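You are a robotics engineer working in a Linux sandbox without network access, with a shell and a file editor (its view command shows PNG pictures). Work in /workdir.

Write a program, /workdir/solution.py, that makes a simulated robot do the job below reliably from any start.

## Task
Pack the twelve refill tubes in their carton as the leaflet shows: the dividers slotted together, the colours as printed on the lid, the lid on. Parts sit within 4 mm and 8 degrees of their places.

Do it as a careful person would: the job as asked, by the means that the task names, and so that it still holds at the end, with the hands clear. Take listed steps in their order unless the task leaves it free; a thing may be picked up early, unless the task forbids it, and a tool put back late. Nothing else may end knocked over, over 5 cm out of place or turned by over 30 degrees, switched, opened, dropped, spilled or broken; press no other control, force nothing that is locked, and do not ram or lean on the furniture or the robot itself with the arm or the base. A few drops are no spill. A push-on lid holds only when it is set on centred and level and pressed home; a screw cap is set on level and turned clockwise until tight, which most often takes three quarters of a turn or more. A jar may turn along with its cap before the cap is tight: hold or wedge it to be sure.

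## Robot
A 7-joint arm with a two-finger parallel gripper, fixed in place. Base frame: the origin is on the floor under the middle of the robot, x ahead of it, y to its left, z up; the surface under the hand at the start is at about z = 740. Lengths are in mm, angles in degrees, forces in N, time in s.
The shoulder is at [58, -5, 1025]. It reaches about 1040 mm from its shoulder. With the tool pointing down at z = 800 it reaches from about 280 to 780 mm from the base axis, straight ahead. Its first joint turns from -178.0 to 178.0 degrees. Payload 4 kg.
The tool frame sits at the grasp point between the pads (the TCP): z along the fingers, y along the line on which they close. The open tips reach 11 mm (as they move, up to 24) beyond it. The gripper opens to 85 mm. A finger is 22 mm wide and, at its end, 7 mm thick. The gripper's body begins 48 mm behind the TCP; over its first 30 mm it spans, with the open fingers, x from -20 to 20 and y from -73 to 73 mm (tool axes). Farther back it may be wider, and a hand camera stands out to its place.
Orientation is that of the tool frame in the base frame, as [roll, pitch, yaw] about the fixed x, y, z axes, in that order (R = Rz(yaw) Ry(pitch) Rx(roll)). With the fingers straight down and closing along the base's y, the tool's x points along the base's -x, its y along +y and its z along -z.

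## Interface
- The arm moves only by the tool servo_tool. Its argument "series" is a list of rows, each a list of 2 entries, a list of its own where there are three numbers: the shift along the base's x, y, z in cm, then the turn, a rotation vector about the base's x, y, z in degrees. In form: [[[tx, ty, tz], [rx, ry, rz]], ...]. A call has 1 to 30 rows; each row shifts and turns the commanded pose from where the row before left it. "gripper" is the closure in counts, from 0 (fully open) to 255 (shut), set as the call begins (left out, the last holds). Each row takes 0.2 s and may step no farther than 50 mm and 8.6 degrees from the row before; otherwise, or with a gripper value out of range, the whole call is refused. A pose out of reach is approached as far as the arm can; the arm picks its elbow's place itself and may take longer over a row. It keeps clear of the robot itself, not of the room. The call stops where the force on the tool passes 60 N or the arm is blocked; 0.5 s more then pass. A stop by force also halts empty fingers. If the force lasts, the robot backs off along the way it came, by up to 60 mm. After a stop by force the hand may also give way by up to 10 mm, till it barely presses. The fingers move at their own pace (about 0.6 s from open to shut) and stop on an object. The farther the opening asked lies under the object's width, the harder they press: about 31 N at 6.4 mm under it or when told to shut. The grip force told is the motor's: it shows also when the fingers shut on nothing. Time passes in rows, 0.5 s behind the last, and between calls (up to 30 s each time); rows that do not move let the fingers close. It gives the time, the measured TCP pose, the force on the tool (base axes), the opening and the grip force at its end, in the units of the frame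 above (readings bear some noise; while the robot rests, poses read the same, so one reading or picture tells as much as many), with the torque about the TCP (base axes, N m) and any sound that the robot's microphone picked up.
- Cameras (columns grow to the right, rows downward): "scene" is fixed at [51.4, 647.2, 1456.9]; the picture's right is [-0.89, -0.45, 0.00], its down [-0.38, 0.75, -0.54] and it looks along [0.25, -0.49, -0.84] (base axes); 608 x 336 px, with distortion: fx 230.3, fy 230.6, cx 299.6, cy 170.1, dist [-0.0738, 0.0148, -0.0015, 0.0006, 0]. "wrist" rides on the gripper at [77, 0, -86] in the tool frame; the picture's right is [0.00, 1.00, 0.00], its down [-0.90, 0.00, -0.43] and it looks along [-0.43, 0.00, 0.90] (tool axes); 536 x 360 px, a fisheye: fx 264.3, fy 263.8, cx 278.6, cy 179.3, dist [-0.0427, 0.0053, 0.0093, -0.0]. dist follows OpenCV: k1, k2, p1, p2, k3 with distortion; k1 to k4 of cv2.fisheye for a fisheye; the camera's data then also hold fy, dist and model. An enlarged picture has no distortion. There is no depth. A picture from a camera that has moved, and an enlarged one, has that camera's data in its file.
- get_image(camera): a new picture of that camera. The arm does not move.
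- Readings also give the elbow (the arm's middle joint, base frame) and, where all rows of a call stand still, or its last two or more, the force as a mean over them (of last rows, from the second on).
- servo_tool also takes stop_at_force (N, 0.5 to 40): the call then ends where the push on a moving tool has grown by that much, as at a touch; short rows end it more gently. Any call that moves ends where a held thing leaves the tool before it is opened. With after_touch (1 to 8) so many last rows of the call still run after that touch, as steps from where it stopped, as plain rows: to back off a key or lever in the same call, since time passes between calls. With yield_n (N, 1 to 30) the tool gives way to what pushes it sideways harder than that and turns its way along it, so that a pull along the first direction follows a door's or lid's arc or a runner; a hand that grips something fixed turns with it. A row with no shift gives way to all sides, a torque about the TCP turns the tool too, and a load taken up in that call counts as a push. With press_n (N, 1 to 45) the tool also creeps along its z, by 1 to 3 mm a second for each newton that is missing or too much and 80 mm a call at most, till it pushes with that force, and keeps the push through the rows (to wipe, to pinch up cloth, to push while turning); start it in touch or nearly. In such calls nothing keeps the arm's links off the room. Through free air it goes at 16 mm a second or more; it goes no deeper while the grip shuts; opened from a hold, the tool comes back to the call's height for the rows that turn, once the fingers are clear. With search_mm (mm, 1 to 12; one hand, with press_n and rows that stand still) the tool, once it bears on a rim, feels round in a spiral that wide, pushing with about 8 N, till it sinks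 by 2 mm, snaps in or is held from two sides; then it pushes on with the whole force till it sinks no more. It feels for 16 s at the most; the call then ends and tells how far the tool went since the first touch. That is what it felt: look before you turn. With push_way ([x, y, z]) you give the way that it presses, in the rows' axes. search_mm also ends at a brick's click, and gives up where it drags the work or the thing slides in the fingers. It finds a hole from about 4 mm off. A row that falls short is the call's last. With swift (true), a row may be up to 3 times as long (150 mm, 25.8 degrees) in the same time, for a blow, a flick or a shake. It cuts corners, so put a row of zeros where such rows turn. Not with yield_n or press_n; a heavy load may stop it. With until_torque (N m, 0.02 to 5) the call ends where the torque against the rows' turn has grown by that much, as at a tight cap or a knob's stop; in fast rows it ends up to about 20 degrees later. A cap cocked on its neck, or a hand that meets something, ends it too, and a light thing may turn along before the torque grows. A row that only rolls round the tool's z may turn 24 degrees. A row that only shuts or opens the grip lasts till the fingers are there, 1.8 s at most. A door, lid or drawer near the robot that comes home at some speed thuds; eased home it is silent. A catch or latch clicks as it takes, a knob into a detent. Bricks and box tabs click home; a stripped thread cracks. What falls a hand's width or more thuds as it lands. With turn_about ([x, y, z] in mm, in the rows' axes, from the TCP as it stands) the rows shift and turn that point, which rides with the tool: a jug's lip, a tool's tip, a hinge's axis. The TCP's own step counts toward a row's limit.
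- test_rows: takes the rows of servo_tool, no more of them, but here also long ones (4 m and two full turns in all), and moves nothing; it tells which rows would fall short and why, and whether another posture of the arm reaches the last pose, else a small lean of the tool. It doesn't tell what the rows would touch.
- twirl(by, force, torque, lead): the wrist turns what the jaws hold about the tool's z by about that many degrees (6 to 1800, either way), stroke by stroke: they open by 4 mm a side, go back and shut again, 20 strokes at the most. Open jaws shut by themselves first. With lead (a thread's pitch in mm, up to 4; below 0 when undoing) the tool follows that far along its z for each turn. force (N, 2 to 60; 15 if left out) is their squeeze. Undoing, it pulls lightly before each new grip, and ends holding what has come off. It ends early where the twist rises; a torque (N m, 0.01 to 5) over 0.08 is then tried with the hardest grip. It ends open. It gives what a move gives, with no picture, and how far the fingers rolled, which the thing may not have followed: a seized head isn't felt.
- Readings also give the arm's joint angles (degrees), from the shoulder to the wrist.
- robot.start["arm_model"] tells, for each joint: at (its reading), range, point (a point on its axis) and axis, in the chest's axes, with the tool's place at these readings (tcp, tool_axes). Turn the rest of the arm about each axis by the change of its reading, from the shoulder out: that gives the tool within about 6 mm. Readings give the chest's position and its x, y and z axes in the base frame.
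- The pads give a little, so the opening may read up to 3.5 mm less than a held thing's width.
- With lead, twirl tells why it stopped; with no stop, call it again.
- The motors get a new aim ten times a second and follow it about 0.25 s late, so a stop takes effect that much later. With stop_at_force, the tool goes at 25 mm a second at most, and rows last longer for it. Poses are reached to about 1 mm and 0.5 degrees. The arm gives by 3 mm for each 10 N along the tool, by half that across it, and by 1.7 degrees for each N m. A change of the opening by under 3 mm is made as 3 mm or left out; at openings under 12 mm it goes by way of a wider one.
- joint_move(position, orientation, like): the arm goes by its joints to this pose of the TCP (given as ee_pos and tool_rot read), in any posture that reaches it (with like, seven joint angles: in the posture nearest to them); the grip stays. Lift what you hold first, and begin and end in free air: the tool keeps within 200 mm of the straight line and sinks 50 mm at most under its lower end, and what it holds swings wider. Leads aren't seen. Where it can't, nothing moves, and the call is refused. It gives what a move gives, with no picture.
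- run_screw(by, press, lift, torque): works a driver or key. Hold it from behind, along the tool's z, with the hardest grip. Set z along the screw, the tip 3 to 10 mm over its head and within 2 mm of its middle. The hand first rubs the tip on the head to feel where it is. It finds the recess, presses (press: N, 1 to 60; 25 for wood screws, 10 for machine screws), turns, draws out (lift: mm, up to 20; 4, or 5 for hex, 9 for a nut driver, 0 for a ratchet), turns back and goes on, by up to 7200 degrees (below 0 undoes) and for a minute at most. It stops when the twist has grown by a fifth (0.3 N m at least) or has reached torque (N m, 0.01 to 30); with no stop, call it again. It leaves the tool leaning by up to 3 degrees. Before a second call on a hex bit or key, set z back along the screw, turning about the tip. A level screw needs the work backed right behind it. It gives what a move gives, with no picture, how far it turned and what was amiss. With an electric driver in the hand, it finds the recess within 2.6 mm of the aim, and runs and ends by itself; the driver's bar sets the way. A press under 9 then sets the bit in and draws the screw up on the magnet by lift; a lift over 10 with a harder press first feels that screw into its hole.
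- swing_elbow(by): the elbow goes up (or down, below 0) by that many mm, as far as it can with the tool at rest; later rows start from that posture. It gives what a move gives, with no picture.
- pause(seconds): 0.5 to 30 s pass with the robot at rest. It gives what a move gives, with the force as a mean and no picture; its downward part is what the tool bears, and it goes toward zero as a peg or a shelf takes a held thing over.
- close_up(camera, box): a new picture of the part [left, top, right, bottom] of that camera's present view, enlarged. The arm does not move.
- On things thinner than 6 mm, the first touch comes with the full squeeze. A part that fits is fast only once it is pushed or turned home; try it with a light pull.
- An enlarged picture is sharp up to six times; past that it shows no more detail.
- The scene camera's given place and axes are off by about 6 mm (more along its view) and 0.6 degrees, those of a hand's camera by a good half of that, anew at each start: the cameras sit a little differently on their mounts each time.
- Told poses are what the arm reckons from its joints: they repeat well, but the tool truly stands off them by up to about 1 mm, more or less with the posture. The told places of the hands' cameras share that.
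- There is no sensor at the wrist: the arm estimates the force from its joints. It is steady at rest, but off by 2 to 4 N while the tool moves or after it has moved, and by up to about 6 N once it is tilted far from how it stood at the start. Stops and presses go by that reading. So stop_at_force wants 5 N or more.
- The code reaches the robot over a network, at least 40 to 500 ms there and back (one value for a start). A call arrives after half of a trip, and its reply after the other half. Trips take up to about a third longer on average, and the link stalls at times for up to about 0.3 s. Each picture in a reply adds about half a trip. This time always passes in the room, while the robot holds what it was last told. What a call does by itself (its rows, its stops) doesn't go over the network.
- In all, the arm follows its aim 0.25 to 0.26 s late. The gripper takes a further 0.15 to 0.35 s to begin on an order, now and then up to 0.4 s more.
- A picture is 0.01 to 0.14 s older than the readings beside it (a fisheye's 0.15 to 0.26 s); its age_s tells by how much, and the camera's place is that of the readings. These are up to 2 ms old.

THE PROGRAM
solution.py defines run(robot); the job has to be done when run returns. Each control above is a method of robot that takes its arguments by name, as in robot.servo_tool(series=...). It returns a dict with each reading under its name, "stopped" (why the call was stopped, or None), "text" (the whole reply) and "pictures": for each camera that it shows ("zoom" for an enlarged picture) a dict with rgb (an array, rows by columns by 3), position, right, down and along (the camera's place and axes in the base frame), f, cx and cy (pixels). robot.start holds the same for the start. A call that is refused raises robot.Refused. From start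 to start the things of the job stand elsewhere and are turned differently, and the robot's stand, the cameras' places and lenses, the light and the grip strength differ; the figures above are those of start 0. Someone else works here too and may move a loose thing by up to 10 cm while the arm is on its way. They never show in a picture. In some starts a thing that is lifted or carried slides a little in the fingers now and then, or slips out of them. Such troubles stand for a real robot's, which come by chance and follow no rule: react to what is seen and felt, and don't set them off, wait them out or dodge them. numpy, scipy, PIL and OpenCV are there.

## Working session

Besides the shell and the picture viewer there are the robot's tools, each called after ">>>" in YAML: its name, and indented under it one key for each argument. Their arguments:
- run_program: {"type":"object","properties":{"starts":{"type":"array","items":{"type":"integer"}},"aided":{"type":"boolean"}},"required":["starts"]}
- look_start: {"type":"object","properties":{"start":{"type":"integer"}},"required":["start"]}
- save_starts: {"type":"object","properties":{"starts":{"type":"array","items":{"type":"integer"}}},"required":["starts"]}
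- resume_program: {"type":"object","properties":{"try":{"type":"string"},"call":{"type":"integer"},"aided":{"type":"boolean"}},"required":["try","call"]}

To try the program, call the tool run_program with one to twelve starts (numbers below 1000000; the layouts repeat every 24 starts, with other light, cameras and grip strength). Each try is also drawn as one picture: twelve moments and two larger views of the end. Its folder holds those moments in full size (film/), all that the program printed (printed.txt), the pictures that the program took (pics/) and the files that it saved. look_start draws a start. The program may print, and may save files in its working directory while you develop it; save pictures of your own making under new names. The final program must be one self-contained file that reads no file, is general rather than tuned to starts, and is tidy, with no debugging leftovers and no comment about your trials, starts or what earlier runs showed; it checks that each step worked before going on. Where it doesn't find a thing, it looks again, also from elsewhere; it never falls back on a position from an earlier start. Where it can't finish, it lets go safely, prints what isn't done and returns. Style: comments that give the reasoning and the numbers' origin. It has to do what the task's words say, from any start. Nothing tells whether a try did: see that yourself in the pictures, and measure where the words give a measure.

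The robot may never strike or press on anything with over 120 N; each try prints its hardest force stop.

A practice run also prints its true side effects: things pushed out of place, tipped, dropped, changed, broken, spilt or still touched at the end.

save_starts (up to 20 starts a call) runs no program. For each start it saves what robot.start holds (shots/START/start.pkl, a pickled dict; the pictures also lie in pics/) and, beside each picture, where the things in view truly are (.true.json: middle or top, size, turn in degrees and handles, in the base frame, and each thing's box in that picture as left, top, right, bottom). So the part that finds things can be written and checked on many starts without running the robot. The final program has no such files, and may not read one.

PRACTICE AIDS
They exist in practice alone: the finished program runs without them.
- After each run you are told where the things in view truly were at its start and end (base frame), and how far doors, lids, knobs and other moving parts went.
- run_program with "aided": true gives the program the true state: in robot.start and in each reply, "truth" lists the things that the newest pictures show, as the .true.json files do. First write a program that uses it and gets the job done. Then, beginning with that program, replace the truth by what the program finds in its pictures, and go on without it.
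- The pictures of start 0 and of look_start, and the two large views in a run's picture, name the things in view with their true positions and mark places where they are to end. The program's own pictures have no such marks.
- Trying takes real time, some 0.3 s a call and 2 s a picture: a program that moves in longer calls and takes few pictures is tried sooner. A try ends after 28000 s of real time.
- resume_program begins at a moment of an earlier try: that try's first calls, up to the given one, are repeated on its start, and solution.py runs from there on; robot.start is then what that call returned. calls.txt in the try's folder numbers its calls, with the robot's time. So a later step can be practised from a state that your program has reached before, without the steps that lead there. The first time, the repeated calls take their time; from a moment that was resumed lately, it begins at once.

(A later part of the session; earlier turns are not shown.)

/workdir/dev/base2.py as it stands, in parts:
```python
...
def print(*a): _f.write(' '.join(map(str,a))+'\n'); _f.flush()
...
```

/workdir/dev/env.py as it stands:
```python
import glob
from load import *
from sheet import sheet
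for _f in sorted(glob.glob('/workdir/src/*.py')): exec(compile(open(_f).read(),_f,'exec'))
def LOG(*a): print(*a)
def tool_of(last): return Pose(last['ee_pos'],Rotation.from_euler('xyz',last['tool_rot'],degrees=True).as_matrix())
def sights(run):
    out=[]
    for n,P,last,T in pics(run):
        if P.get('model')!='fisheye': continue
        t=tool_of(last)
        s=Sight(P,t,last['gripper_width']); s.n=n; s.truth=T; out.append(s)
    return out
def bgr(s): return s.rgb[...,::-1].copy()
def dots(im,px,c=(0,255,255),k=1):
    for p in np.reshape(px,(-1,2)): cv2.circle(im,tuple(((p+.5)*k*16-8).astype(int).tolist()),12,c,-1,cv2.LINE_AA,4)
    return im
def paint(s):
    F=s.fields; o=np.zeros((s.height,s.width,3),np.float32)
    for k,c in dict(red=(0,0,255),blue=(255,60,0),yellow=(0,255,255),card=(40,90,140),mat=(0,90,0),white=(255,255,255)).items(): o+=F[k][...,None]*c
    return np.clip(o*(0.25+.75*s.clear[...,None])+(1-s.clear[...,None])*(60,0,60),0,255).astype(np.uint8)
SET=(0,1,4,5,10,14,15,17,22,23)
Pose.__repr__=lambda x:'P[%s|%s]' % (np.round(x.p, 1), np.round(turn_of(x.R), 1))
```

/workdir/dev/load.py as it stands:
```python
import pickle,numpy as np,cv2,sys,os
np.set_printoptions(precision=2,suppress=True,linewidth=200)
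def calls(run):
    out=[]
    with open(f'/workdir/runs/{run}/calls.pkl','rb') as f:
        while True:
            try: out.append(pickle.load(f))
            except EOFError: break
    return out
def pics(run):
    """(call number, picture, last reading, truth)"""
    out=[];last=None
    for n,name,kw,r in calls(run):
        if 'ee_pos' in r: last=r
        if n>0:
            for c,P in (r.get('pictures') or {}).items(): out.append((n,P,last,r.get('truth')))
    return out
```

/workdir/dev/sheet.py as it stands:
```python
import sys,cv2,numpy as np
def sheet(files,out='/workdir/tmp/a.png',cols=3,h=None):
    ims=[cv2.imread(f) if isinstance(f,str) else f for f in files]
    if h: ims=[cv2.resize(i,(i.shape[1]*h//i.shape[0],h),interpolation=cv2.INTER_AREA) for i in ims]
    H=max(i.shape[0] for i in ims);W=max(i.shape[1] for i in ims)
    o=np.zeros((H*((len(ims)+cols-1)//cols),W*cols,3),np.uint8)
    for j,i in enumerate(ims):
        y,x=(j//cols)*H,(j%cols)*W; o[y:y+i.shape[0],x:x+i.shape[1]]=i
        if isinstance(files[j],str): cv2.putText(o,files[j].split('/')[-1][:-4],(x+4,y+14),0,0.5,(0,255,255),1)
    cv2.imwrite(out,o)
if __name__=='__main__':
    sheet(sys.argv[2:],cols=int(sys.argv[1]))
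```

```bash
cd /workdir/dev; cat final.py; for s in 50 55 82 90 91 92 93 94 95 96 97 98; do python3 final.py 048_start$s 2>&1 | tail -1; done
```

```text
from env import *
import re
for run in sys.argv[1:]:
    best={}
    C=calls(run); carton=None; T=[]
    for n,_,_,r in C:
        t=r.get('truth') or []
        k=[x for x in t if 'refill tube' in x['name'] and abs(x['centre'][2]-773)<1.5]
        if len(k)>=len(T) and any(x['name']=='tube carton' for x in t): T=k; carton=[x for x in t if x['name']=='tube carton'][0]
    if not carton: print(run,'no truth'); continue
    P=Pose.flat(*carton['centre'],carton['yaw']); o=[]
    L=np.array([P.local(x['centre'])[:2] for x in T]).reshape(-1,2)
    for x,l in zip(T,L):
        u=(np.round(l[0]/44-.5)+.5)*44; v=np.sign(l[1])*22.25
        o.append((v,u,x['name'][0],*(l-(u,v))))
    o.sort()
    print(run,len(o),' '.join(f"{c}({a:.0f},{b:.0f})" for v,u,c,a,b in o),'max %.1f'%max([np.hypot(a,b) for *_,a,b in o] or [0]))
048_start50 9 r(1,-1) b(1,-1) y(0,-0) b(0,1) r(-0,0) y(1,-0) y(0,1) b(-0,1) r(2,1) max 1.6
048_start55 9 r(-0,-1) b(0,-0) y(-1,0) r(0,0) b(0,-1) y(0,0) y(-0,0) b(-0,0) r(0,-1) max 1.4
048_start82 9 r(-1,2) b(0,1) y(1,-1) b(-1,-0) r(0,3) y(-1,2) y(-0,1) b(2,-0) r(-0,-0) max 2.6
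048_start90 9 b(0,-0) y(-2,0) r(-0,1) b(-2,0) r(-1,1) y(-1,-0) y(-1,0) b(-2,1) r(0,1) max 2.3
048_start91 9 r(-0,-0) b(-1,1) y(-1,-0) y(-0,-1) r(0,-1) b(-0,-1) y(1,-1) b(1,-1) r(-0,-2) max 2.1
048_start92 9 r(-1,1) y(0,-1) r(0,-1) b(-1,-0) b(-1,2) r(-1,0) y(-0,0) y(-0,-0) b(-0,0) max 2.2
048_start93 9 r(1,-1) b(2,-1) y(-0,-1) b(1,-1) r(0,0) y(1,-1) y(0,-1) b(0,0) r(-1,1) max 2.2
048_start94 9 b(-1,1) y(-1,-1) r(2,-0) b(-1,1) r(-0,0) y(0,-0) y(0,-0) b(1,-1) r(1,-1) max 1.7
048_start95 9 r(2,2) b(0,-1) y(0,0) y(-1,-1) r(0,-0) b(0,-0) b(-0,1) y(-0,1) r(0,-0) max 2.5
048_start96 9 y(-1,2) y(-1,1) r(1,-0) b(0,1) b(-1,-1) r(0,-0) y(-0,-0) b(-0,1) r(-0,1) max 2.1
048_start97 9 r(-1,2) y(0,1) b(-1,0) b(-1,1) r(1,0) y(1,2) y(-0,-0) b(0,-0) r(0,0) max 2.0
048_start98 9 r(2,1) b(1,-1) y(1,-1) b(-0,-0) r(1,-0) y(-1,-2) y(-0,0) b(1,-1) r(1,1) max 2.0
```

```bash
cd /workdir; cat src/d_*.py src/e_*.py src/f_*.py
```

```text
# ---------------------------------------------------------------- pictures

class View:
    """One picture with its lens and its place. `mount` corrects the told place of the camera."""

    def __init__(self, picture, tool=None, opening=None):
        self.rgb = np.asarray(picture["rgb"])
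        self.height, self.width = self.rgb.shape[:2]
        self.focal = np.array([picture["f"], picture.get("fy", picture["f"])])
        self.centre = np.array([picture["cx"], picture["cy"]])
        self.fisheye = picture.get("model") == "fisheye"
        self.dist = np.append(picture.get("dist", []), np.zeros(5))
        axes = np.column_stack([picture["right"], picture["down"], picture["along"]])
        # The hand camera's place is reckoned from the TCP, so that what is seen and what is moved to agree.
        self.told = Pose(picture["position"] if tool is None else tool(CAMERA), Rotation.from_matrix(axes).as_matrix())
        self.pose = self.told
        self.tool, self.opening = tool, opening

    def remount(self, mount):
        self.pose = self.told.nudged(mount)
        return self

    def _fish(self, t):
        k = self.dist
        return 1 + t ** 2 * (k[0] + t ** 2 * (k[1] + t ** 2 * (k[2] + t ** 2 * k[3])))

    def _bend(self, a, b):
        k = self.dist
        r2 = np.minimum(a * a + b * b, 4.0)
        g = 1 + r2 * (k[0] + r2 * (k[1] + r2 * k[4]))
        return (a * g + 2 * k[2] * a * b + k[3] * (r2 + 2 * a * a),
                b * g + 2 * k[3] * a * b + k[2] * (r2 + 2 * b * b))

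    def project(self, points, pose=None):
        x, y, z = np.moveaxis((pose or self.pose).local(points), -1, 0)
        if self.fisheye:
            r = np.maximum(np.hypot(x, y), 1e-9)
            t = np.minimum(np.arctan2(r, z), 1.5)
            scale = t * self._fish(t) / r
            a, b = x * scale, y * scale
        else:
            z = np.maximum(z, 1.0)
            a, b = self._bend(x / z, y / z)
        return np.stack([a, b], -1) * self.focal + self.centre

    def rays(self, pixels):
        a, b = np.moveaxis((np.asarray(pixels, float) - self.centre) / self.focal, -1, 0)
        if self.fisheye:
            t = seen = np.maximum(np.hypot(a, b), 1e-9)
            for _ in range(6):
                t = seen / self._fish(t)
            d = [a / seen * np.sin(t), b / seen * np.sin(t), np.cos(t)]
        else:
            x, y = a, b
            for _ in range(8):
                bent = self._bend(x, y)
                x, y = x + a - bent[0], y + b - bent[1]
            d = [x, y, np.ones_like(x)]
        return unit(np.stack(d, -1)) @ self.pose.R.T

    def on_level(self, pixels, z):
        """Where the rays of these pixels meet the level plane at height z."""
        d = self.rays(pixels)
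        return self.pose.p + d * ((z - self.pose.p[2]) / np.minimum(d[..., 2], -0.02))[..., None]



def ramp(x, low, high):
    return np.clip((x - low) / (high - low), 0, 1).astype(np.float32)


def sample(field, pixels):
    pixels = np.asarray(pixels, np.float32)
    if not pixels.size:
        return np.zeros(pixels.shape[:-1])
    flat = pixels.reshape(-1, pixels.shape[-2], 2)
    return cv2.remap(field, flat, None, cv2.INTER_LINEAR).reshape(pixels.shape[:-1])


class Sight(View):
    """A picture sorted into soft masks of the things' colours, with the green mat as the grey card."""

    def __init__(self, picture, tool=None, opening=None, mat=None):
        super().__init__(picture, tool, opening)
        hue, saturation, value = np.moveaxis(cv2.cvtColor(self.rgb, cv2.COLOR_RGB2HSV), -1, 0)
        green = (hue > 38) & (hue < 100) & (saturation > 28) & (saturation < 160) & (value > 55)
        self.mat = np.median(self.rgb[green], 0) if green.sum() > 2000 else MAT if mat is None else mat
        r, g, b = np.moveaxis((self.rgb * (MAT / self.mat)).astype(np.float32), -1, 0)
        total = r + g + b + 12
        warm, sunny = (r - g) / total, (g - b) / total
        self.fields = {
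            "light": r,
            "red": ramp(warm - 1.2 * np.maximum(sunny - 0.03, 0), 0.06, 0.22),
            "blue": ramp(-sunny, 0.04, 0.16),
            "yellow": ramp(sunny - np.maximum(warm - 0.08, 0), 0.12, 0.22),
            "card": ramp(warm, 0.0, 0.04) * ramp(warm, 0.22, 0.17) * ramp(sunny, 0.02, 0.05) * ramp(sunny, 0.19, 0.15),
            "mat": ramp(warm, -0.02, -0.05) * ramp(sunny, -0.03, 0.0) * ramp(sunny, 0.15, 0.1),
            "white": ramp(np.minimum(np.minimum(r, g), b), 140, 170) * ramp(np.abs(warm) + np.abs(sunny), 0.08, 0.05)}
        # A blurred colour reaches far into a dark ground; weighted by its brightness, it ends at the true edge.
        self.fields.update({"lit " + name: self.fields[name] * np.maximum(r, b) / 100 for name in COLOURS + ("card",)})
        self.fields["hue"] = cv2.blur(g - b, (3, 3)) / np.maximum(cv2.blur(r - b, (3, 3)), 1)
        self.fields["dark"] = ramp(r, 75, 55)
        self.fields["grey"] = ramp(r, 105, 90) * ramp(np.abs(warm) + np.abs(sunny), 0.08, 0.05)
        self.fields["dot"] = np.maximum.reduce([self.fields[name] for name in COLOURS])
        self.fields["base"] = ramp(np.minimum(np.minimum(r, g), b), 90, 130) * (1 - self.fields["mat"] - self.fields["dot"]).clip(0)
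        self.clear = np.ones((self.height, self.width), np.float32)
        if tool is not None:
            # The fisheye's picture is a disc, black from 1.07 focal lengths out.
            rows, columns = np.indices(self.clear.shape)
            self.clear[np.hypot(columns - self.centre[0], rows - self.centre[1]) > 1.07 * self.focal[0]] = 0
            for low, high in hand_boxes(opening)[:9]:
                self.hide(tool(box_corners(low - 1.5, high + 1.5)))

    def hide(self, points):
        """Leaves out the part of the picture that a convex thing covers; its edges bend in a fisheye."""
        share = np.linspace(0, 1, 7)[:, None, None, None]
        pixels = self.project(points[:, None] * share + points * (1 - share)).reshape(-1, 2)
        cv2.fillConvexPoly(self.clear, cv2.convexHull(pixels.round().astype(np.int32)), 0)

    def without(self, solids):
        """A copy in which these convex things are left out."""
        sight = copy(self)
        sight.clear = self.clear.copy()
        for corners in solids:
            sight.hide(corners)
        return sight

    def sees(self, points):
        return sample(self.clear, self.project(np.atleast_2d(points))) > 0.99


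# ---------------------------------------------------------------- coarse search and fine fit

class Plan:
    """A square of the table seen from straight above, pieced together from sights."""

    def __init__(self, centre, half, step=2.0):
        self.step = step
        ticks = np.arange(-half, half + step, step)
        self.xy = np.stack(np.meshgrid(ticks, ticks), -1) + np.asarray(centre)[:2]

    def pixels(self, sight, z):
        return sight.project(np.dstack([self.xy, np.full(self.xy.shape[:2], z)]))

    def layer(self, sights, z, read, unseen=0.0):
        """The mean over the sights of read(sight, pixels) on the level z; near sights count more."""
        total, weight = np.full(self.xy.shape[:2], 1e-3 * unseen), 1e-3
        for sight in sights:
            pixels = self.pixels(sight, z)
            share = sample(sight.clear, pixels) / (1 + ((self.xy - sight.pose.p[:2]) ** 2).sum(-1) / 250 ** 2) ** 2
            total, weight = total + share * read(sight, pixels), weight + share
        return (total / weight).astype(np.float32)

    def colour(self, sights, z, name, unseen=0.0):
        return self.layer(sights, z, lambda sight, pixels: sample(sight.fields[name], pixels), unseen)

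    def cut_edges(self, sights, z):
        """Card's cut edges face the light: brown lines under 10 mm wide, brighter than both sides."""
        def read(sight, pixels):
            line = cv2.morphologyEx(sample(sight.fields["light"], pixels), cv2.MORPH_TOPHAT, np.ones((5, 5)))
            return ramp(line, 4, 30) * sample(sight.fields["card"], pixels)
        return cv2.GaussianBlur(cv2.dilate(self.layer(sights, z, read), np.ones((3, 3))), (0, 0), 1.0)

    def covers(self, point, margin=25):
        return bool((self.xy[0, 0] + margin < point[:2]).all() and (point[:2] < self.xy[-1, -1] - margin).all())

    def within(self, pose, half_length, half_width):
        local = (self.xy - pose.p[:2]) @ pose.R[:2, :2]
        return (np.abs(local) < (half_length, half_width)).all(-1)

    def mean_under(self, layer, points, yaw):
        """For every place, the layer's mean under the points when they are put there, turned by yaw."""
        cells = np.round(points[:, :2] @ turn((0, 0, yaw))[:2, :2].T / self.step).astype(int)
        half = np.abs(cells).max()
        kernel = np.zeros((2 * half + 1, 2 * half + 1), np.float32)
        np.add.at(kernel, (cells[:, 1] + half, cells[:, 0] + half), 1 / len(points))
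        return cv2.filter2D(layer, -1, kernel, borderType=cv2.BORDER_CONSTANT)

    def best(self, score, yaws, z):
        """The flat pose with the highest score(yaw), and that score."""
        found = []
        for yaw in yaws:
            scores = score(yaw)
            at = np.unravel_index(scores.argmax(), scores.shape)
            found.append((Pose.flat(*self.xy[at], z, yaw), float(scores[at])))
        return max(found, key=lambda f: f[1])


class Edges:
    """Points on a thing's edges, in its own frame: `along` the edge, `out` across it, and the half
    width of a bright line there (0 for a step that falls outward)."""

    def __init__(self, field, points, along, out, half=0.0):
        self.field, self.points = field, np.asarray(points, float)
        self.along, self.out = (np.broadcast_to(np.asarray(v, float), self.points.shape) for v in (along, out))
        self.half = half

    def trace(self, sight, pose, span):
        """Looks `span` pixels to both sides of each visible point. Gives the points that show an edge,
        its pixels and normals, and how many points are visible."""
        at = sight.project(pose(self.points))
        seen = sample(sight.clear, at) > 0.99
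        if not seen.any():
            return np.zeros((0, 3)), np.zeros((0, 2)), np.zeros((0, 2)), 0
        points, at = self.points[seen], at[seen]
        tangent = unit(sight.project(pose(points + self.along[seen])) - at)
        normal = tangent[:, ::-1] * (1, -1)
        scale = ((sight.project(pose(points + self.out[seen])) - at) * normal).sum(1)
        normal *= np.where(scale < 0, -1, 1)[:, None]
        width = self.half * np.abs(scale)[:, None]
        steps = np.arange(-span, span + 0.01, 0.2)

        def read(name, offset):
            middle = at[:, None] + normal[:, None] * (steps + offset)[..., None]
            return sum(sample(sight.fields[name], middle + k * tangent[:, None]) for k in (-0.7, 0.0, 0.7)) / 3

        response = read(self.field, width - 0.7) - read(self.field, width + 0.7)
        if self.half:
            # Against white paper the line's outer side is a step up instead.
            response = np.maximum(response, -response * read("white", width + 2))
            rise = read(self.field, 0.7 - width) - read(self.field, -0.7 - width)
            response = (response + rise - 0.5 * np.abs(response - rise)) / 2
        response = ndimage.gaussian_filter1d(response, 1.5, axis=1)
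        peak = np.clip(response.argmax(1), 1, len(steps) - 2)
        before, top, after = (response[np.arange(len(peak)), peak + k] for k in (-1, 0, 1))
        ok = (top > (6 if self.field == "light" else 0.15)) & (top >= np.maximum(before, after))
        marks = at + normal * (steps[peak] + 0.1 * (after - before) / np.maximum(2 * top - before - after, 1e-6))[:, None]
        ok[ok] = sample(sight.clear, marks[ok]) > 0.99
        return points[ok], marks[ok], normal[ok], len(points)


# Which of a pose's three shifts and three turns a fit may change.
UPRIGHT, SHIFT, FLAT, LEVEL, FREE = [0, 1], [0, 1, 2], [0, 1, 5], [0, 1, 2, 5], [0, 1, 2, 3, 4, 5]


def six_of(values, free):
    six = np.zeros(6)
    six[free] = values
    return six


def misses(sight, pose, traced, camera=None):
    points, marks, normals, _ = traced
    return ((sight.project(pose(points), camera) - marks) * normals).sum(1)


def softened(errors, scale):
    """Residuals whose squares sum to the Cauchy loss, so that a stray mark counts for little."""
    return scale * np.sign(errors) * np.sqrt(np.log1p((errors / scale) ** 2))


def fit(sights, outline, pose, free=FLAT, spans=(6, 3, 2)):
    """Moves the pose till the edges that outline(sight, pose) lists lie on those in the pictures.
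    Gives the pose and, for each kind of edge, how many points agree and how many are visible."""
    for span in spans:
        traces = [[(sight, edges.trace(sight, pose, span)) for edges in outline(sight, pose)] for sight in sights]

        def residuals(values):
            moved = pose.moved(six_of(values, free))
            errors = np.concatenate([misses(sight, moved, traced) for row in traces for sight, traced in row])
            # The pull toward the guess keeps it from drifting along edges that do not fix it.
            return np.append(softened(errors, span / 4), values / 4)
        values = least_squares(residuals, np.zeros(len(free))).x
        pose = pose.moved(six_of(values, free))
    agree = np.array([[(np.abs(misses(sight, pose, traced)) < 1).sum() for sight, traced in row] for row in traces])
    visible = np.array([[traced[3] for _, traced in row] for row in traces])
    return pose, agree.sum(0), visible.sum(0)


def likeness(sights, part, carton, places, axes):
    """How well the sights agree with each of many poses of a part, 1 at most. Each of its probes is (field,
    points, weight): points that should show that field, or not, if the weight is below 0. A sight counts as
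    much as it shows of the part's face, since edge on it would match any thin line."""
    def placed(points):
        return places[:, None] + points @ axes.transpose(0, 2, 1)

    total, count = 0.0, 0.3
    for sight in sights:
        eyes = (sight.pose.p - places)[:, None] @ axes
        probes, face = part.probes(eyes), part.face_shown(eyes)
        for field, points, weight in probes:
            points = placed(points)
            pixels = sight.project(points)
            shown = sample(sight.clear, pixels) * ~carton.hides(points, sight.pose.p)
            total = total + face * weight * ((2 * sample(sight.fields[field], pixels) - 1) * shown).mean(1)
        count = count + face
    sunk = carton.pose.p[2] - 2 - placed(box_corners(*part.body[0]))[..., 2].min(1)
    return total / count - np.maximum(sunk, 0) / 40 - np.maximum(carton.fills(placed(probes[0][1])).mean(1) - 0.25, 0)


def hunt(sights, part, carton):
    """The likeliest poses of a part that may lie anyhow, best first, and the best one's likeness. Trial poses
    are strewn on the part's colour and bred."""
    random, table = np.random.default_rng(0), carton.pose.p[2]
    middle, half = part.body[0].mean(0), np.ptp(part.body[0], axis=0) / 2

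    def score(centres, axes):
        return likeness(sights, part, carton, centres - axes @ middle, axes)

    def jolted(axes, by):
        return Rotation.from_rotvec(np.radians(by)).as_matrix() @ axes

    seeds, count = [], 8000
    for sight in sights:
        pixels = np.argwhere(sight.fields[part.colour] * sight.clear > 0.6)[:, ::-1]
        pixels = pixels[np.linalg.norm((sight.on_level(pixels, table + 25) - part.pose.p)[:, :2], axis=1) < part.strays_by]
        if len(pixels):
            axes = jolted(random.choice(part.postures, count), random.uniform(0, 360, (count, 1)) * UP)
            axes = jolted(axes, random.normal(0, 20, (count, 3)) * random.integers(0, 2, (count, 1)))
            heights = table + np.abs(axes[:, 2]) @ half + random.uniform(-35, CARTON[2], count).clip(0)
            seeds.append((sight.on_level(random.choice(pixels, count), heights), axes))
    if not seeds:
        return [], 0.0
    centres, axes = map(np.vstack, zip(*seeds))
    # Each of the best climbs on its own, so that a good start is not crowded out by a lucky one.
    best = np.argsort(-score(centres, axes))[:120]
    centres, axes = centres[best], axes[best]
    for size in np.geomspace(6, 0.4, 28):
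        jolts = random.normal(0, size, (len(centres), 24, 6)) * (np.arange(24) > 0)[:, None]
        centres = (centres[:, None] + jolts[..., :3]).reshape(-1, 3)
        axes = jolted(np.repeat(axes, 24, 0), 1.5 * jolts[..., 3:].reshape(-1, 3))
        scores = score(centres, axes).reshape(-1, 24)
        keep = np.argsort(-scores.max(1))[:max(8, int(0.9 * len(scores)))]
        best = 24 * keep + scores.argmax(1)[keep]
        centres, axes = centres[best], axes[best]
    return [Pose(centre - R @ middle, R) for centre, R in zip(centres, axes)], float(scores.max())
```

```bash
cd /workdir/dev; python3 final.py 047_start87; python3 - <<'E'
from env import *
import collections
C=calls('048_start90')
for i in (0,1,len(C)//2,len(C)-25,len(C)-1):
    for n,_,_,r in C[i:]:
        t=r.get('truth') or []
        if t:
            print(n,collections.Counter(x['name'] for x in t)); break
E
ls /workdir/runs/048_start90; cat /workdir/runs/048_start90/printed.txt | tail -20
```

```text
047_start87 9 r(0,-1) y(1,0) b(2,1) b(0,-1) r(-0,1) y(1,-1) y(0,1) b(-0,1) r(0,0) max 1.9
0 Counter({'short divider': 5, 'red refill tube': 3, 'blue refill tube': 3, 'yellow refill tube': 3, 'tube carton': 1, 'long divider': 1})
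1 Counter({'short divider': 5, 'red refill tube': 3, 'blue refill tube': 3, 'yellow refill tube': 3, 'tube carton': 1, 'long divider': 1})
168 Counter({'short divider': 5, 'red refill tube': 3, 'blue refill tube': 3, 'yellow refill tube': 3, 'tube carton': 1, 'long divider': 1})
311 Counter({'short divider': 5, 'red refill tube': 3, 'blue refill tube': 3, 'yellow refill tube': 3, 'tube carton': 1, 'long divider': 1})
335 Counter({'short divider': 5, 'red refill tube': 3, 'blue refill tube': 3, 'yellow refill tube': 3, 'tube carton': 1, 'long divider': 1})
calls.pkl
calls.txt
film
film.png
log.txt
pics
printed.txt
solution.py
Packed.
```

```bash
cd /workdir; cat src/g_*.py src/h_*.py
```

```text
# ---------------------------------------------------------------- the things
# The carton's frame is on the table under its middle; a divider's and a lid's in the middle of the top;
# a tube's in its centre. x runs along the length, z is up.

def line(start, end, step=4.0):
    start, end = np.array(start, float), np.array(end, float)
    return np.linspace(start, end, int(np.linalg.norm(end - start) / step) + 1)


def rectangle(half_length, half_width, z, step=4.0):
    corners = [(-half_length, -half_width, z), (half_length, -half_width, z),
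               (half_length, half_width, z), (-half_length, half_width, z)]
    return np.vstack([line(corners[i - 1], corners[i], step) for i in range(4)])


def sheet_of(half_length, half_width, z=0.0, step=6.0):
    return np.vstack([line((-half_length, v, z), (half_length, v, z), step)
                      for v in np.linspace(-half_width, half_width, int(2 * half_width / step) + 1)])


def carton_outline(sight=None, pose=None):
    (u, v), z = RIM, CARTON[2]
    return ([Edges("light", line((5 - u, s * v, z), (u - 5, s * v, z), 6), (1, 0, 0), (0, s, 0), 1.1) for s in (-1, 1)]
            + [Edges("light", line((s * u, 4 - v, z), (s * u, v - 4, z)), (0, 1, 0), (s, 0, 0), 1.1) for s in (-1, 1)])


def search_carton(sights, plan, table):
    z = table + CARTON[2]
    edges = plan.cut_edges(sights, z)
    filled = 1 - np.maximum(plan.colour(sights, z, "mat", 0.3), plan.colour(sights, z, "white"))
    near_mat = cv2.dilate(plan.colour(sights, table, "mat", 0.3), np.ones((15, 15)))
    walls = [e.points for e in carton_outline()]
    sides, ends, inside = np.vstack(walls[:2]), np.vstack(walls[2:]), sheet_of(*RIM - 6)
    around = np.vstack(walls) * (1.2, 1.5, 0)
    return plan.best(lambda yaw: (plan.mean_under(edges, sides, yaw) + plan.mean_under(edges, ends, yaw)) / 2
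                     * plan.mean_under(filled, inside, yaw) ** 3 * plan.mean_under(near_mat, around, yaw),
                     np.arange(0, 180, 2.5), table)


def calibrate(sights, carton):
    """The wrist camera's true seat on its mount, and the carton's pose and so the table's height, from
    the rim in all sights: views from opposite sides tell a camera's error from the carton's place."""
    mount = np.zeros(6)
    for span in (8, 5, 3, 2):
        traces = [(sight, edges.trace(sight.remount(mount), carton, span))
                  for sight in sights for edges in carton_outline()]

        def residuals(x):
            moved = carton.nudged(six_of(x[6:], LEVEL))
            return np.concatenate([misses(sight, moved, traced, sight.told.nudged(x[:6])) for sight, traced in traces]
                                  + [x[:3] / 20, x[3:6] / 2, x[6:] / 50])
        x = least_squares(residuals, np.append(mount, np.zeros(4)), loss="cauchy", f_scale=span / 5).x
        mount, carton = x[:6], carton.nudged(six_of(x[6:], LEVEL))
    return mount, carton


def divider_outline(half_length):
    """Of a standing one: the top edge as a bright line, in two halves, and its two ends."""
    return ([Edges("light", line((s * 8, 0, 0), (s * (half_length - 3), 0, 0), 3), (1, 0, 0), (0, 1, 0), 1.5)
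             for s in (-1, 1)]
            + [Edges("light", line((s * half_length, -0.4, 0), (s * half_length, 0.4, 0), 0.2), (0, 1, 0), (s, 0, 0))
               for s in (-1, 1)])


def borders(half_length, step):
    """A divider's four edges in its middle plane, as (points, along, out)."""
    x, z = half_length, -DIVIDER_HEIGHT
    return ([(line((4 - x, 0, at), (x - 4, 0, at), step), ALONG, s * UP) for at, s in ((0, 1), (z, -1))]
            + [(line((s * x, 0, -4), (s * x, 0, z + 4), 0.75 * step), UP, s * ALONG) for s in (-1, 1)])


def plate_outline(half_length, sight, pose, carton):
    """Of a fallen one: its silhouette, which is the far face's border where a cut edge shows, else the near one's."""
    eye, edges = pose.local(sight.pose.p), []
    for points, along, out in borders(half_length, 4):
        face = -ACROSS * np.sign(eye[1] * (eye - points[0]) @ out)
        beyond = pose(points + 4 * out)
        points = points[sight.sees(beyond) & ~carton.hides(beyond, sight.pose.p)]
        edges.append(Edges("lit plate", points + face * DIVIDER_THICKNESS / 2, along, out + face))
    return edges


def search_dividers(sights, plan, table, half_length, offsets, yaws, others):
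    """A rack with dividers at these offsets across it, away from the other things' (pose, half sizes)."""
    z = table + RACKED
    edges = plan.cut_edges(sights, z)
    dark = plan.colour(sights, table + 15, "dark")
    mat = plan.colour(sights, z, "mat", 0.5)
    for pose, half in others:
        edges[plan.within(pose, half[0] + 8, half[1] + 8)] = 0
    tops = np.vstack([line((-half_length, v, 0), (half_length, v, 0), 2) for v in offsets])
    beyond = np.vstack([line((s * (half_length + 5), v, 0), (s * (half_length + 25), v, 0), 2)
                        for v in offsets for s in (-1, 1)])
    rack = np.vstack([sheet_of(half_length / 2, 14) + (0, v, 0) for v in offsets])
    return plan.best(lambda yaw: (plan.mean_under(edges, tops, yaw) - 0.3 * plan.mean_under(edges, beyond, yaw))
                     * ramp(plan.mean_under(dark, rack, yaw), -0.1, 0.2)
                     * ramp(plan.mean_under(mat, beyond, yaw), -0.2, 0.4), yaws, z)


def search_rack(sights, plan, table, half, on_table):
    """An empty rack: its footprint is where a sight shows dark grey both at its top's height and at its foot's.
    Beside the table the robot's stand looks the same."""
    def read(sight, pixels):
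        return np.minimum(sample(sight.fields["grey"], pixels), sample(sight.fields["grey"], plan.pixels(sight, table)))
    grey = plan.layer(sights, table + RACK_HEIGHT, read, 0.5) * on_table
    inside, around = rectangle(*half - 2.5, 0), rectangle(*half + 4, 0)
    return plan.best(lambda yaw: plan.mean_under(grey, inside, yaw) - plan.mean_under(grey, around, yaw),
                     np.arange(0, 180, 1.5), table + RACKED)


def ring(radius, count):
    angles = np.linspace(0, 2 * np.pi, count, endpoint=False)
    return radius * np.column_stack([np.cos(angles), np.sin(angles), np.zeros(count)])


def lid_dots():
    return np.array([((i - 2.5) * PITCH, side * DOT_ROW, 0) for side in (1, -1) for i in range(6)])


def lid_outline(sight, pose):
    """The printed dots, against the white squares they sit on, but for what the handle hides or is seen too flat."""
    eye, out, edges = pose.local(sight.pose.p), ring(1, 12), []
    for dot in lid_dots():
        rays = unit(eye - dot - DOT_RADIUS * out)
        passed = dot + DOT_RADIUS * out + rays / np.maximum(rays[:, 2:], 0.01) * np.linspace(0, BAR[2], 8)[:, None, None]
        shown = out[(rays[:, 2] > 0.35) & ~(np.abs(passed[..., :2]) < BAR[:2] + 3).all(-1).any(0)]
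        edges.append(Edges("dot", dot + DOT_RADIUS * shown, np.cross(UP, shown), shown))
    return edges


def search_lid(sights, plan, z, yaws):
    dotted, white = plan.colour(sights, z, "dot"), plan.colour(sights, z, "white")
    dots = np.vstack([dot + ring(7, 6) for dot in lid_dots()])
    corners = np.vstack([dot + ring(22, 8)[1::2] for dot in lid_dots()])
    return plan.best(lambda yaw: plan.mean_under(dotted, dots, yaw) * ramp(plan.mean_under(white, corners, yaw), 0, 0.6),
                     yaws, z)


def read_lid(sights, lid):
    """The colour of each dot, in the order of lid_dots; None unless there are four of each."""
    colours = []
    for dot in lid_dots():
        spots = lid(dot + ring(7, 8))
        colours.append(max(COLOURS, key=lambda name: sum(
            (sample(s.fields[name], s.project(spots)) * s.sees(spots)).sum() for s in sights)))
    return colours if all(colours.count(name) == 4 for name in COLOURS) else None


def tube_outline(colour, sight, pose):
    """The coloured silhouette: the outer arcs of the cap's top and the label's foot, and the two sides."""
    eye, out, top = pose.local(sight.pose.p), ring(1, 36), TUBE_HEIGHT / 2
    edges = []
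    for radius, z, end in ((TUBE_RADIUS, top - 0.5, 1), (BODY_RADIUS, LABEL - top, -1)):
        arc = out[(out @ eye > radius) != (end * (eye[2] - z) > 0)]
        edges.append(Edges("lit " + colour, radius * arc + UP * z, np.cross(UP, arc), arc))
    away = np.hypot(*eye[:2])
    side = np.degrees(np.arccos(min(TUBE_RADIUS / away, 1)))
    levels = [(TUBE_RADIUS, z) for z in (26, 22, 18)] + [(BODY_RADIUS, z) for z in (2, -4, -10, -16)]
    spots = [(r * heading(bearing(eye) + s * side), z) for s in (-1, 1) for r, z in levels if away > 40]
    points = np.array([p + UP * z for p, z in spots]).reshape(-1, 3)
    return edges + [Edges("lit " + colour, points, UP, unit(points * (1, 1, 0)))]


def search_tubes(sights, plan, table, colour):
    """Places where a standing tube's colour fills its section at every height, best first."""
    disc = np.vstack([ring(r, 12) for r in (5, 9, 13)])
    levels = [plan.mean_under(plan.colour(sights, table + z, colour), disc, 0) for z in (12, 35, TUBE_HEIGHT)]
    score = np.minimum.reduce(levels) + 0.2 * levels[-1]
    peaks = np.argwhere((score == ndimage.maximum_filter(score, int(28 / plan.step))) & (score > 0.7))
    return [Pose((*plan.xy[i, j], table + TUBE_HEIGHT / 2)) for i, j in sorted(peaks, key=lambda at: -score[tuple(at)])]


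def search_leaflet(sights, plan, table, facing):
    """The foot of the white sheet: x along it, y away from the robot."""
    white = plan.colour(sights, table, "white")
    half = LEAFLET[0]
    paper, before = sheet_of(half, 6) + (0, 12, 0), sheet_of(half, 6) - (0, 12, 0)
    beside = np.vstack([sheet_of(12, 6) + (s * (half + 20), 6, 0) for s in (-1, 1)])
    return plan.best(lambda yaw: plan.mean_under(white, paper, yaw) - plan.mean_under(white, before, yaw)
                     - 0.5 * plan.mean_under(white, beside, yaw), facing - 90 + np.arange(-70, 70, 2.0), table)

# ---------------------------------------------------------------- the arm

class Reach:
    """Where the arm gets to, from its link lengths; the elbow is taken to point up."""

    def __init__(self, start):
        model = start["arm_model"]
        chest = Pose(start["chest position"], np.array(start["chest axes"]).T)
        point = chest(model["point"])
        self.shoulder = np.append(point[0][:2], point[1][2])
        axis = np.array(model["axis"]) @ chest.R.T
        self.upper = abs((point[3] - point[1]) @ axis[2])
        self.fore = abs((point[5] - point[3]) @ axis[4])
        self.hand = float(np.linalg.norm(chest(model["tcp"]) - point[5]))

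    def polar(self, p):
        d = np.asarray(p)[:2] - self.shoulder[:2]
        return float(np.hypot(*d)), bearing(d)

    def point(self, radius, azimuth, z):
        return np.append(self.shoulder[:2] + radius * heading(azimuth)[:2], z)

    def posture(self, tool):
        """Spare length of the stretched arm, and the angles of joints 4 to 7."""
        wrist = tool.p - self.hand * tool.R[:, 2]
        radius, azimuth = self.polar(wrist)
        rise = wrist[2] - self.shoulder[2]
        a, b, span = self.upper, self.fore, np.hypot(radius, rise)
        elbow = np.arccos(np.clip((span ** 2 - a * a - b * b) / (2 * a * b), -1, 1))
        pitch = np.pi / 2 - np.arctan2(rise, radius) + np.arctan2(a * np.sin(elbow), b + a * np.cos(elbow))
        M = (turn((0, 0, azimuth)) @ turn((0, np.degrees(pitch), 0))).T @ tool.R
        return (a + b - span, np.degrees(elbow), bearing(M[:, 2]), angle_between(M[:, 2], UP),
                wrap(180 - bearing((-M[2, 0], M[2, 1]))))

    def elbow_height(self, tool):
        wrist = tool.p - self.hand * tool.R[:, 2] - self.shoulder
        a, b, span = self.upper, self.fore, np.linalg.norm(wrist)
        lift = np.arccos(np.clip((a * a + span ** 2 - b * b) / (2 * a * span), -1, 1))
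        return self.shoulder[2] + a * np.sin(np.arcsin(wrist[2] / span) + lift)

    def allows(self, tool, spare=8.0):
        """Inside the joints' ranges, and off the straight wrist where the servo would flail."""
        left, elbow, twist, bend, roll = self.posture(tool)
        return left >= spare and elbow < 135 and abs(twist) < 115 and 14 < bend < 108 and abs(roll) < 158


class Arm:
    """Moves to absolute poses through servo_tool, and keeps the last readings."""

    STILL = [[0.0, 0.0, 0.0], [0.0, 0.0, 0.0]]

    def __init__(self, robot):
        self.robot = robot
        self.reach = Reach(robot.start)
        self.last = robot.start

    @property
    def tool(self):
        axes = Rotation.from_euler("xyz", self.last["tool_rot"], degrees=True).as_matrix()
        return Pose(self.last["ee_pos"], axes)

    @property
    def opening(self):
        return self.last["gripper_width"]

    @property
    def tangled(self):
        """Whether the wrist has passed through the straight position, which leaves joint 7 half a turn off, or
        the upper arm leans backward, with joint 1 turned away from the hand and toward its stop."""
        joints = self.last["joint angles"]
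        return joints[5] < 0 or abs(joints[0] - self.reach.polar(self.tool.p)[1]) > 90

    def way(self, start, goal, step=40.0, arc=True):
        """Poses from start to goal: round the shoulder, and turning the way that keeps joint 7 off its stop."""
        (lean0, yaw0), (lean1, yaw1) = lean_and_yaw(start.R), lean_and_yaw(goal.R)
        (r0, a0), (r1, a1) = self.reach.polar(start.p), self.reach.polar(goal.p)
        spin = wrap(yaw1 - yaw0)
        if arc:
            now = self.last["joint angles"][6]
            roll = self.reach.posture(goal)[4] - now - wrap(self.reach.posture(start)[4] - now)
            spin += 360 * round((roll + a1 - a0 - spin) / 360)
        length = max(np.linalg.norm(goal.p - start.p), arc * np.radians(abs(a1 - a0)) * max(r0, r1))
        count = max(length / step, (abs(spin) + np.linalg.norm(lean1 - lean0)) / 7.5)
        # A long move starts and ends with a row of half the length, so that nothing is jerked.
        shares = np.ones(max(1, int(np.ceil(count - 1e-6))))
        if len(shares) > 2 and step > 10:
            shares = np.concatenate([[0.5], shares[1:], [0.5]])
        poses = []
        for s in np.cumsum(shares) / shares.sum():
            p = start.p + s * (goal.p - start.p)
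            if arc:
                p = self.reach.point(r0 + s * (r1 - r0), a0 + s * (a1 - a0), p[2])
            poses.append(Pose(p, turn((0, 0, yaw0 + s * spin)) @ turn(lean0 + s * (lean1 - lean0)) @ FINGERS_DOWN))
        return poses

    def follow(self, poses, rest=1, **options):
        """Runs through the poses; False if the robot stopped or fell short on the way."""
        rows, before = [], self.tool
        for pose in poses:
            rows.append([((pose.p - before.p) / 10).tolist(), turn_of(pose.R @ before.R.T).tolist()])
            before = pose
        rows += [self.STILL] * rest
        for first in range(0, len(rows), 30):
            self.last = self.robot.servo_tool(series=rows[first:first + 30], **options)
            if self.last["stopped"] or np.linalg.norm(self.tool.p - poses[min(first + 29, len(poses) - 1)].p) > 6:
                return False
        return True

    def straight(self, goal, step=30.0, **options):
        return self.follow(self.way(self.tool, goal, step, arc=False), **options)

    def raise_elbow(self):
        """The servo shares each turn of the hand with the elbow, which so creeps sideways and down."""
        if self.last["elbow"][2] < self.reach.elbow_height(self.tool) - 30:
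            self.last = self.robot.swing_elbow(by=300)

    def unwind(self, tool):
        """Goes by the joints to a pose, with the elbow up and the wrist bent the usual way."""
        like = [self.reach.polar(tool.p)[1], 10.0, 0.0, *self.reach.posture(tool)[1:]]
        angles = Rotation.from_matrix(tool.R).as_euler("xyz", degrees=True)
        try:
            self.last = self.robot.joint_move(position=tool.p.tolist(), orientation=angles.tolist(), like=list(map(float, like)))
        except self.robot.Refused as reason:
            print("The joints stay as they are:", reason)

    def grip(self, opening):
        """Counts for an opening, from the gripper's own readings; 0 shuts it with the full squeeze."""
        counts = np.interp(opening, (0, 2.9, 18.0, 33.3, 42.8, 85.1), (255, 245, 200, 155, 128, 0))
        self.last = self.robot.servo_tool(series=[self.STILL], gripper=int(round(counts)))
```

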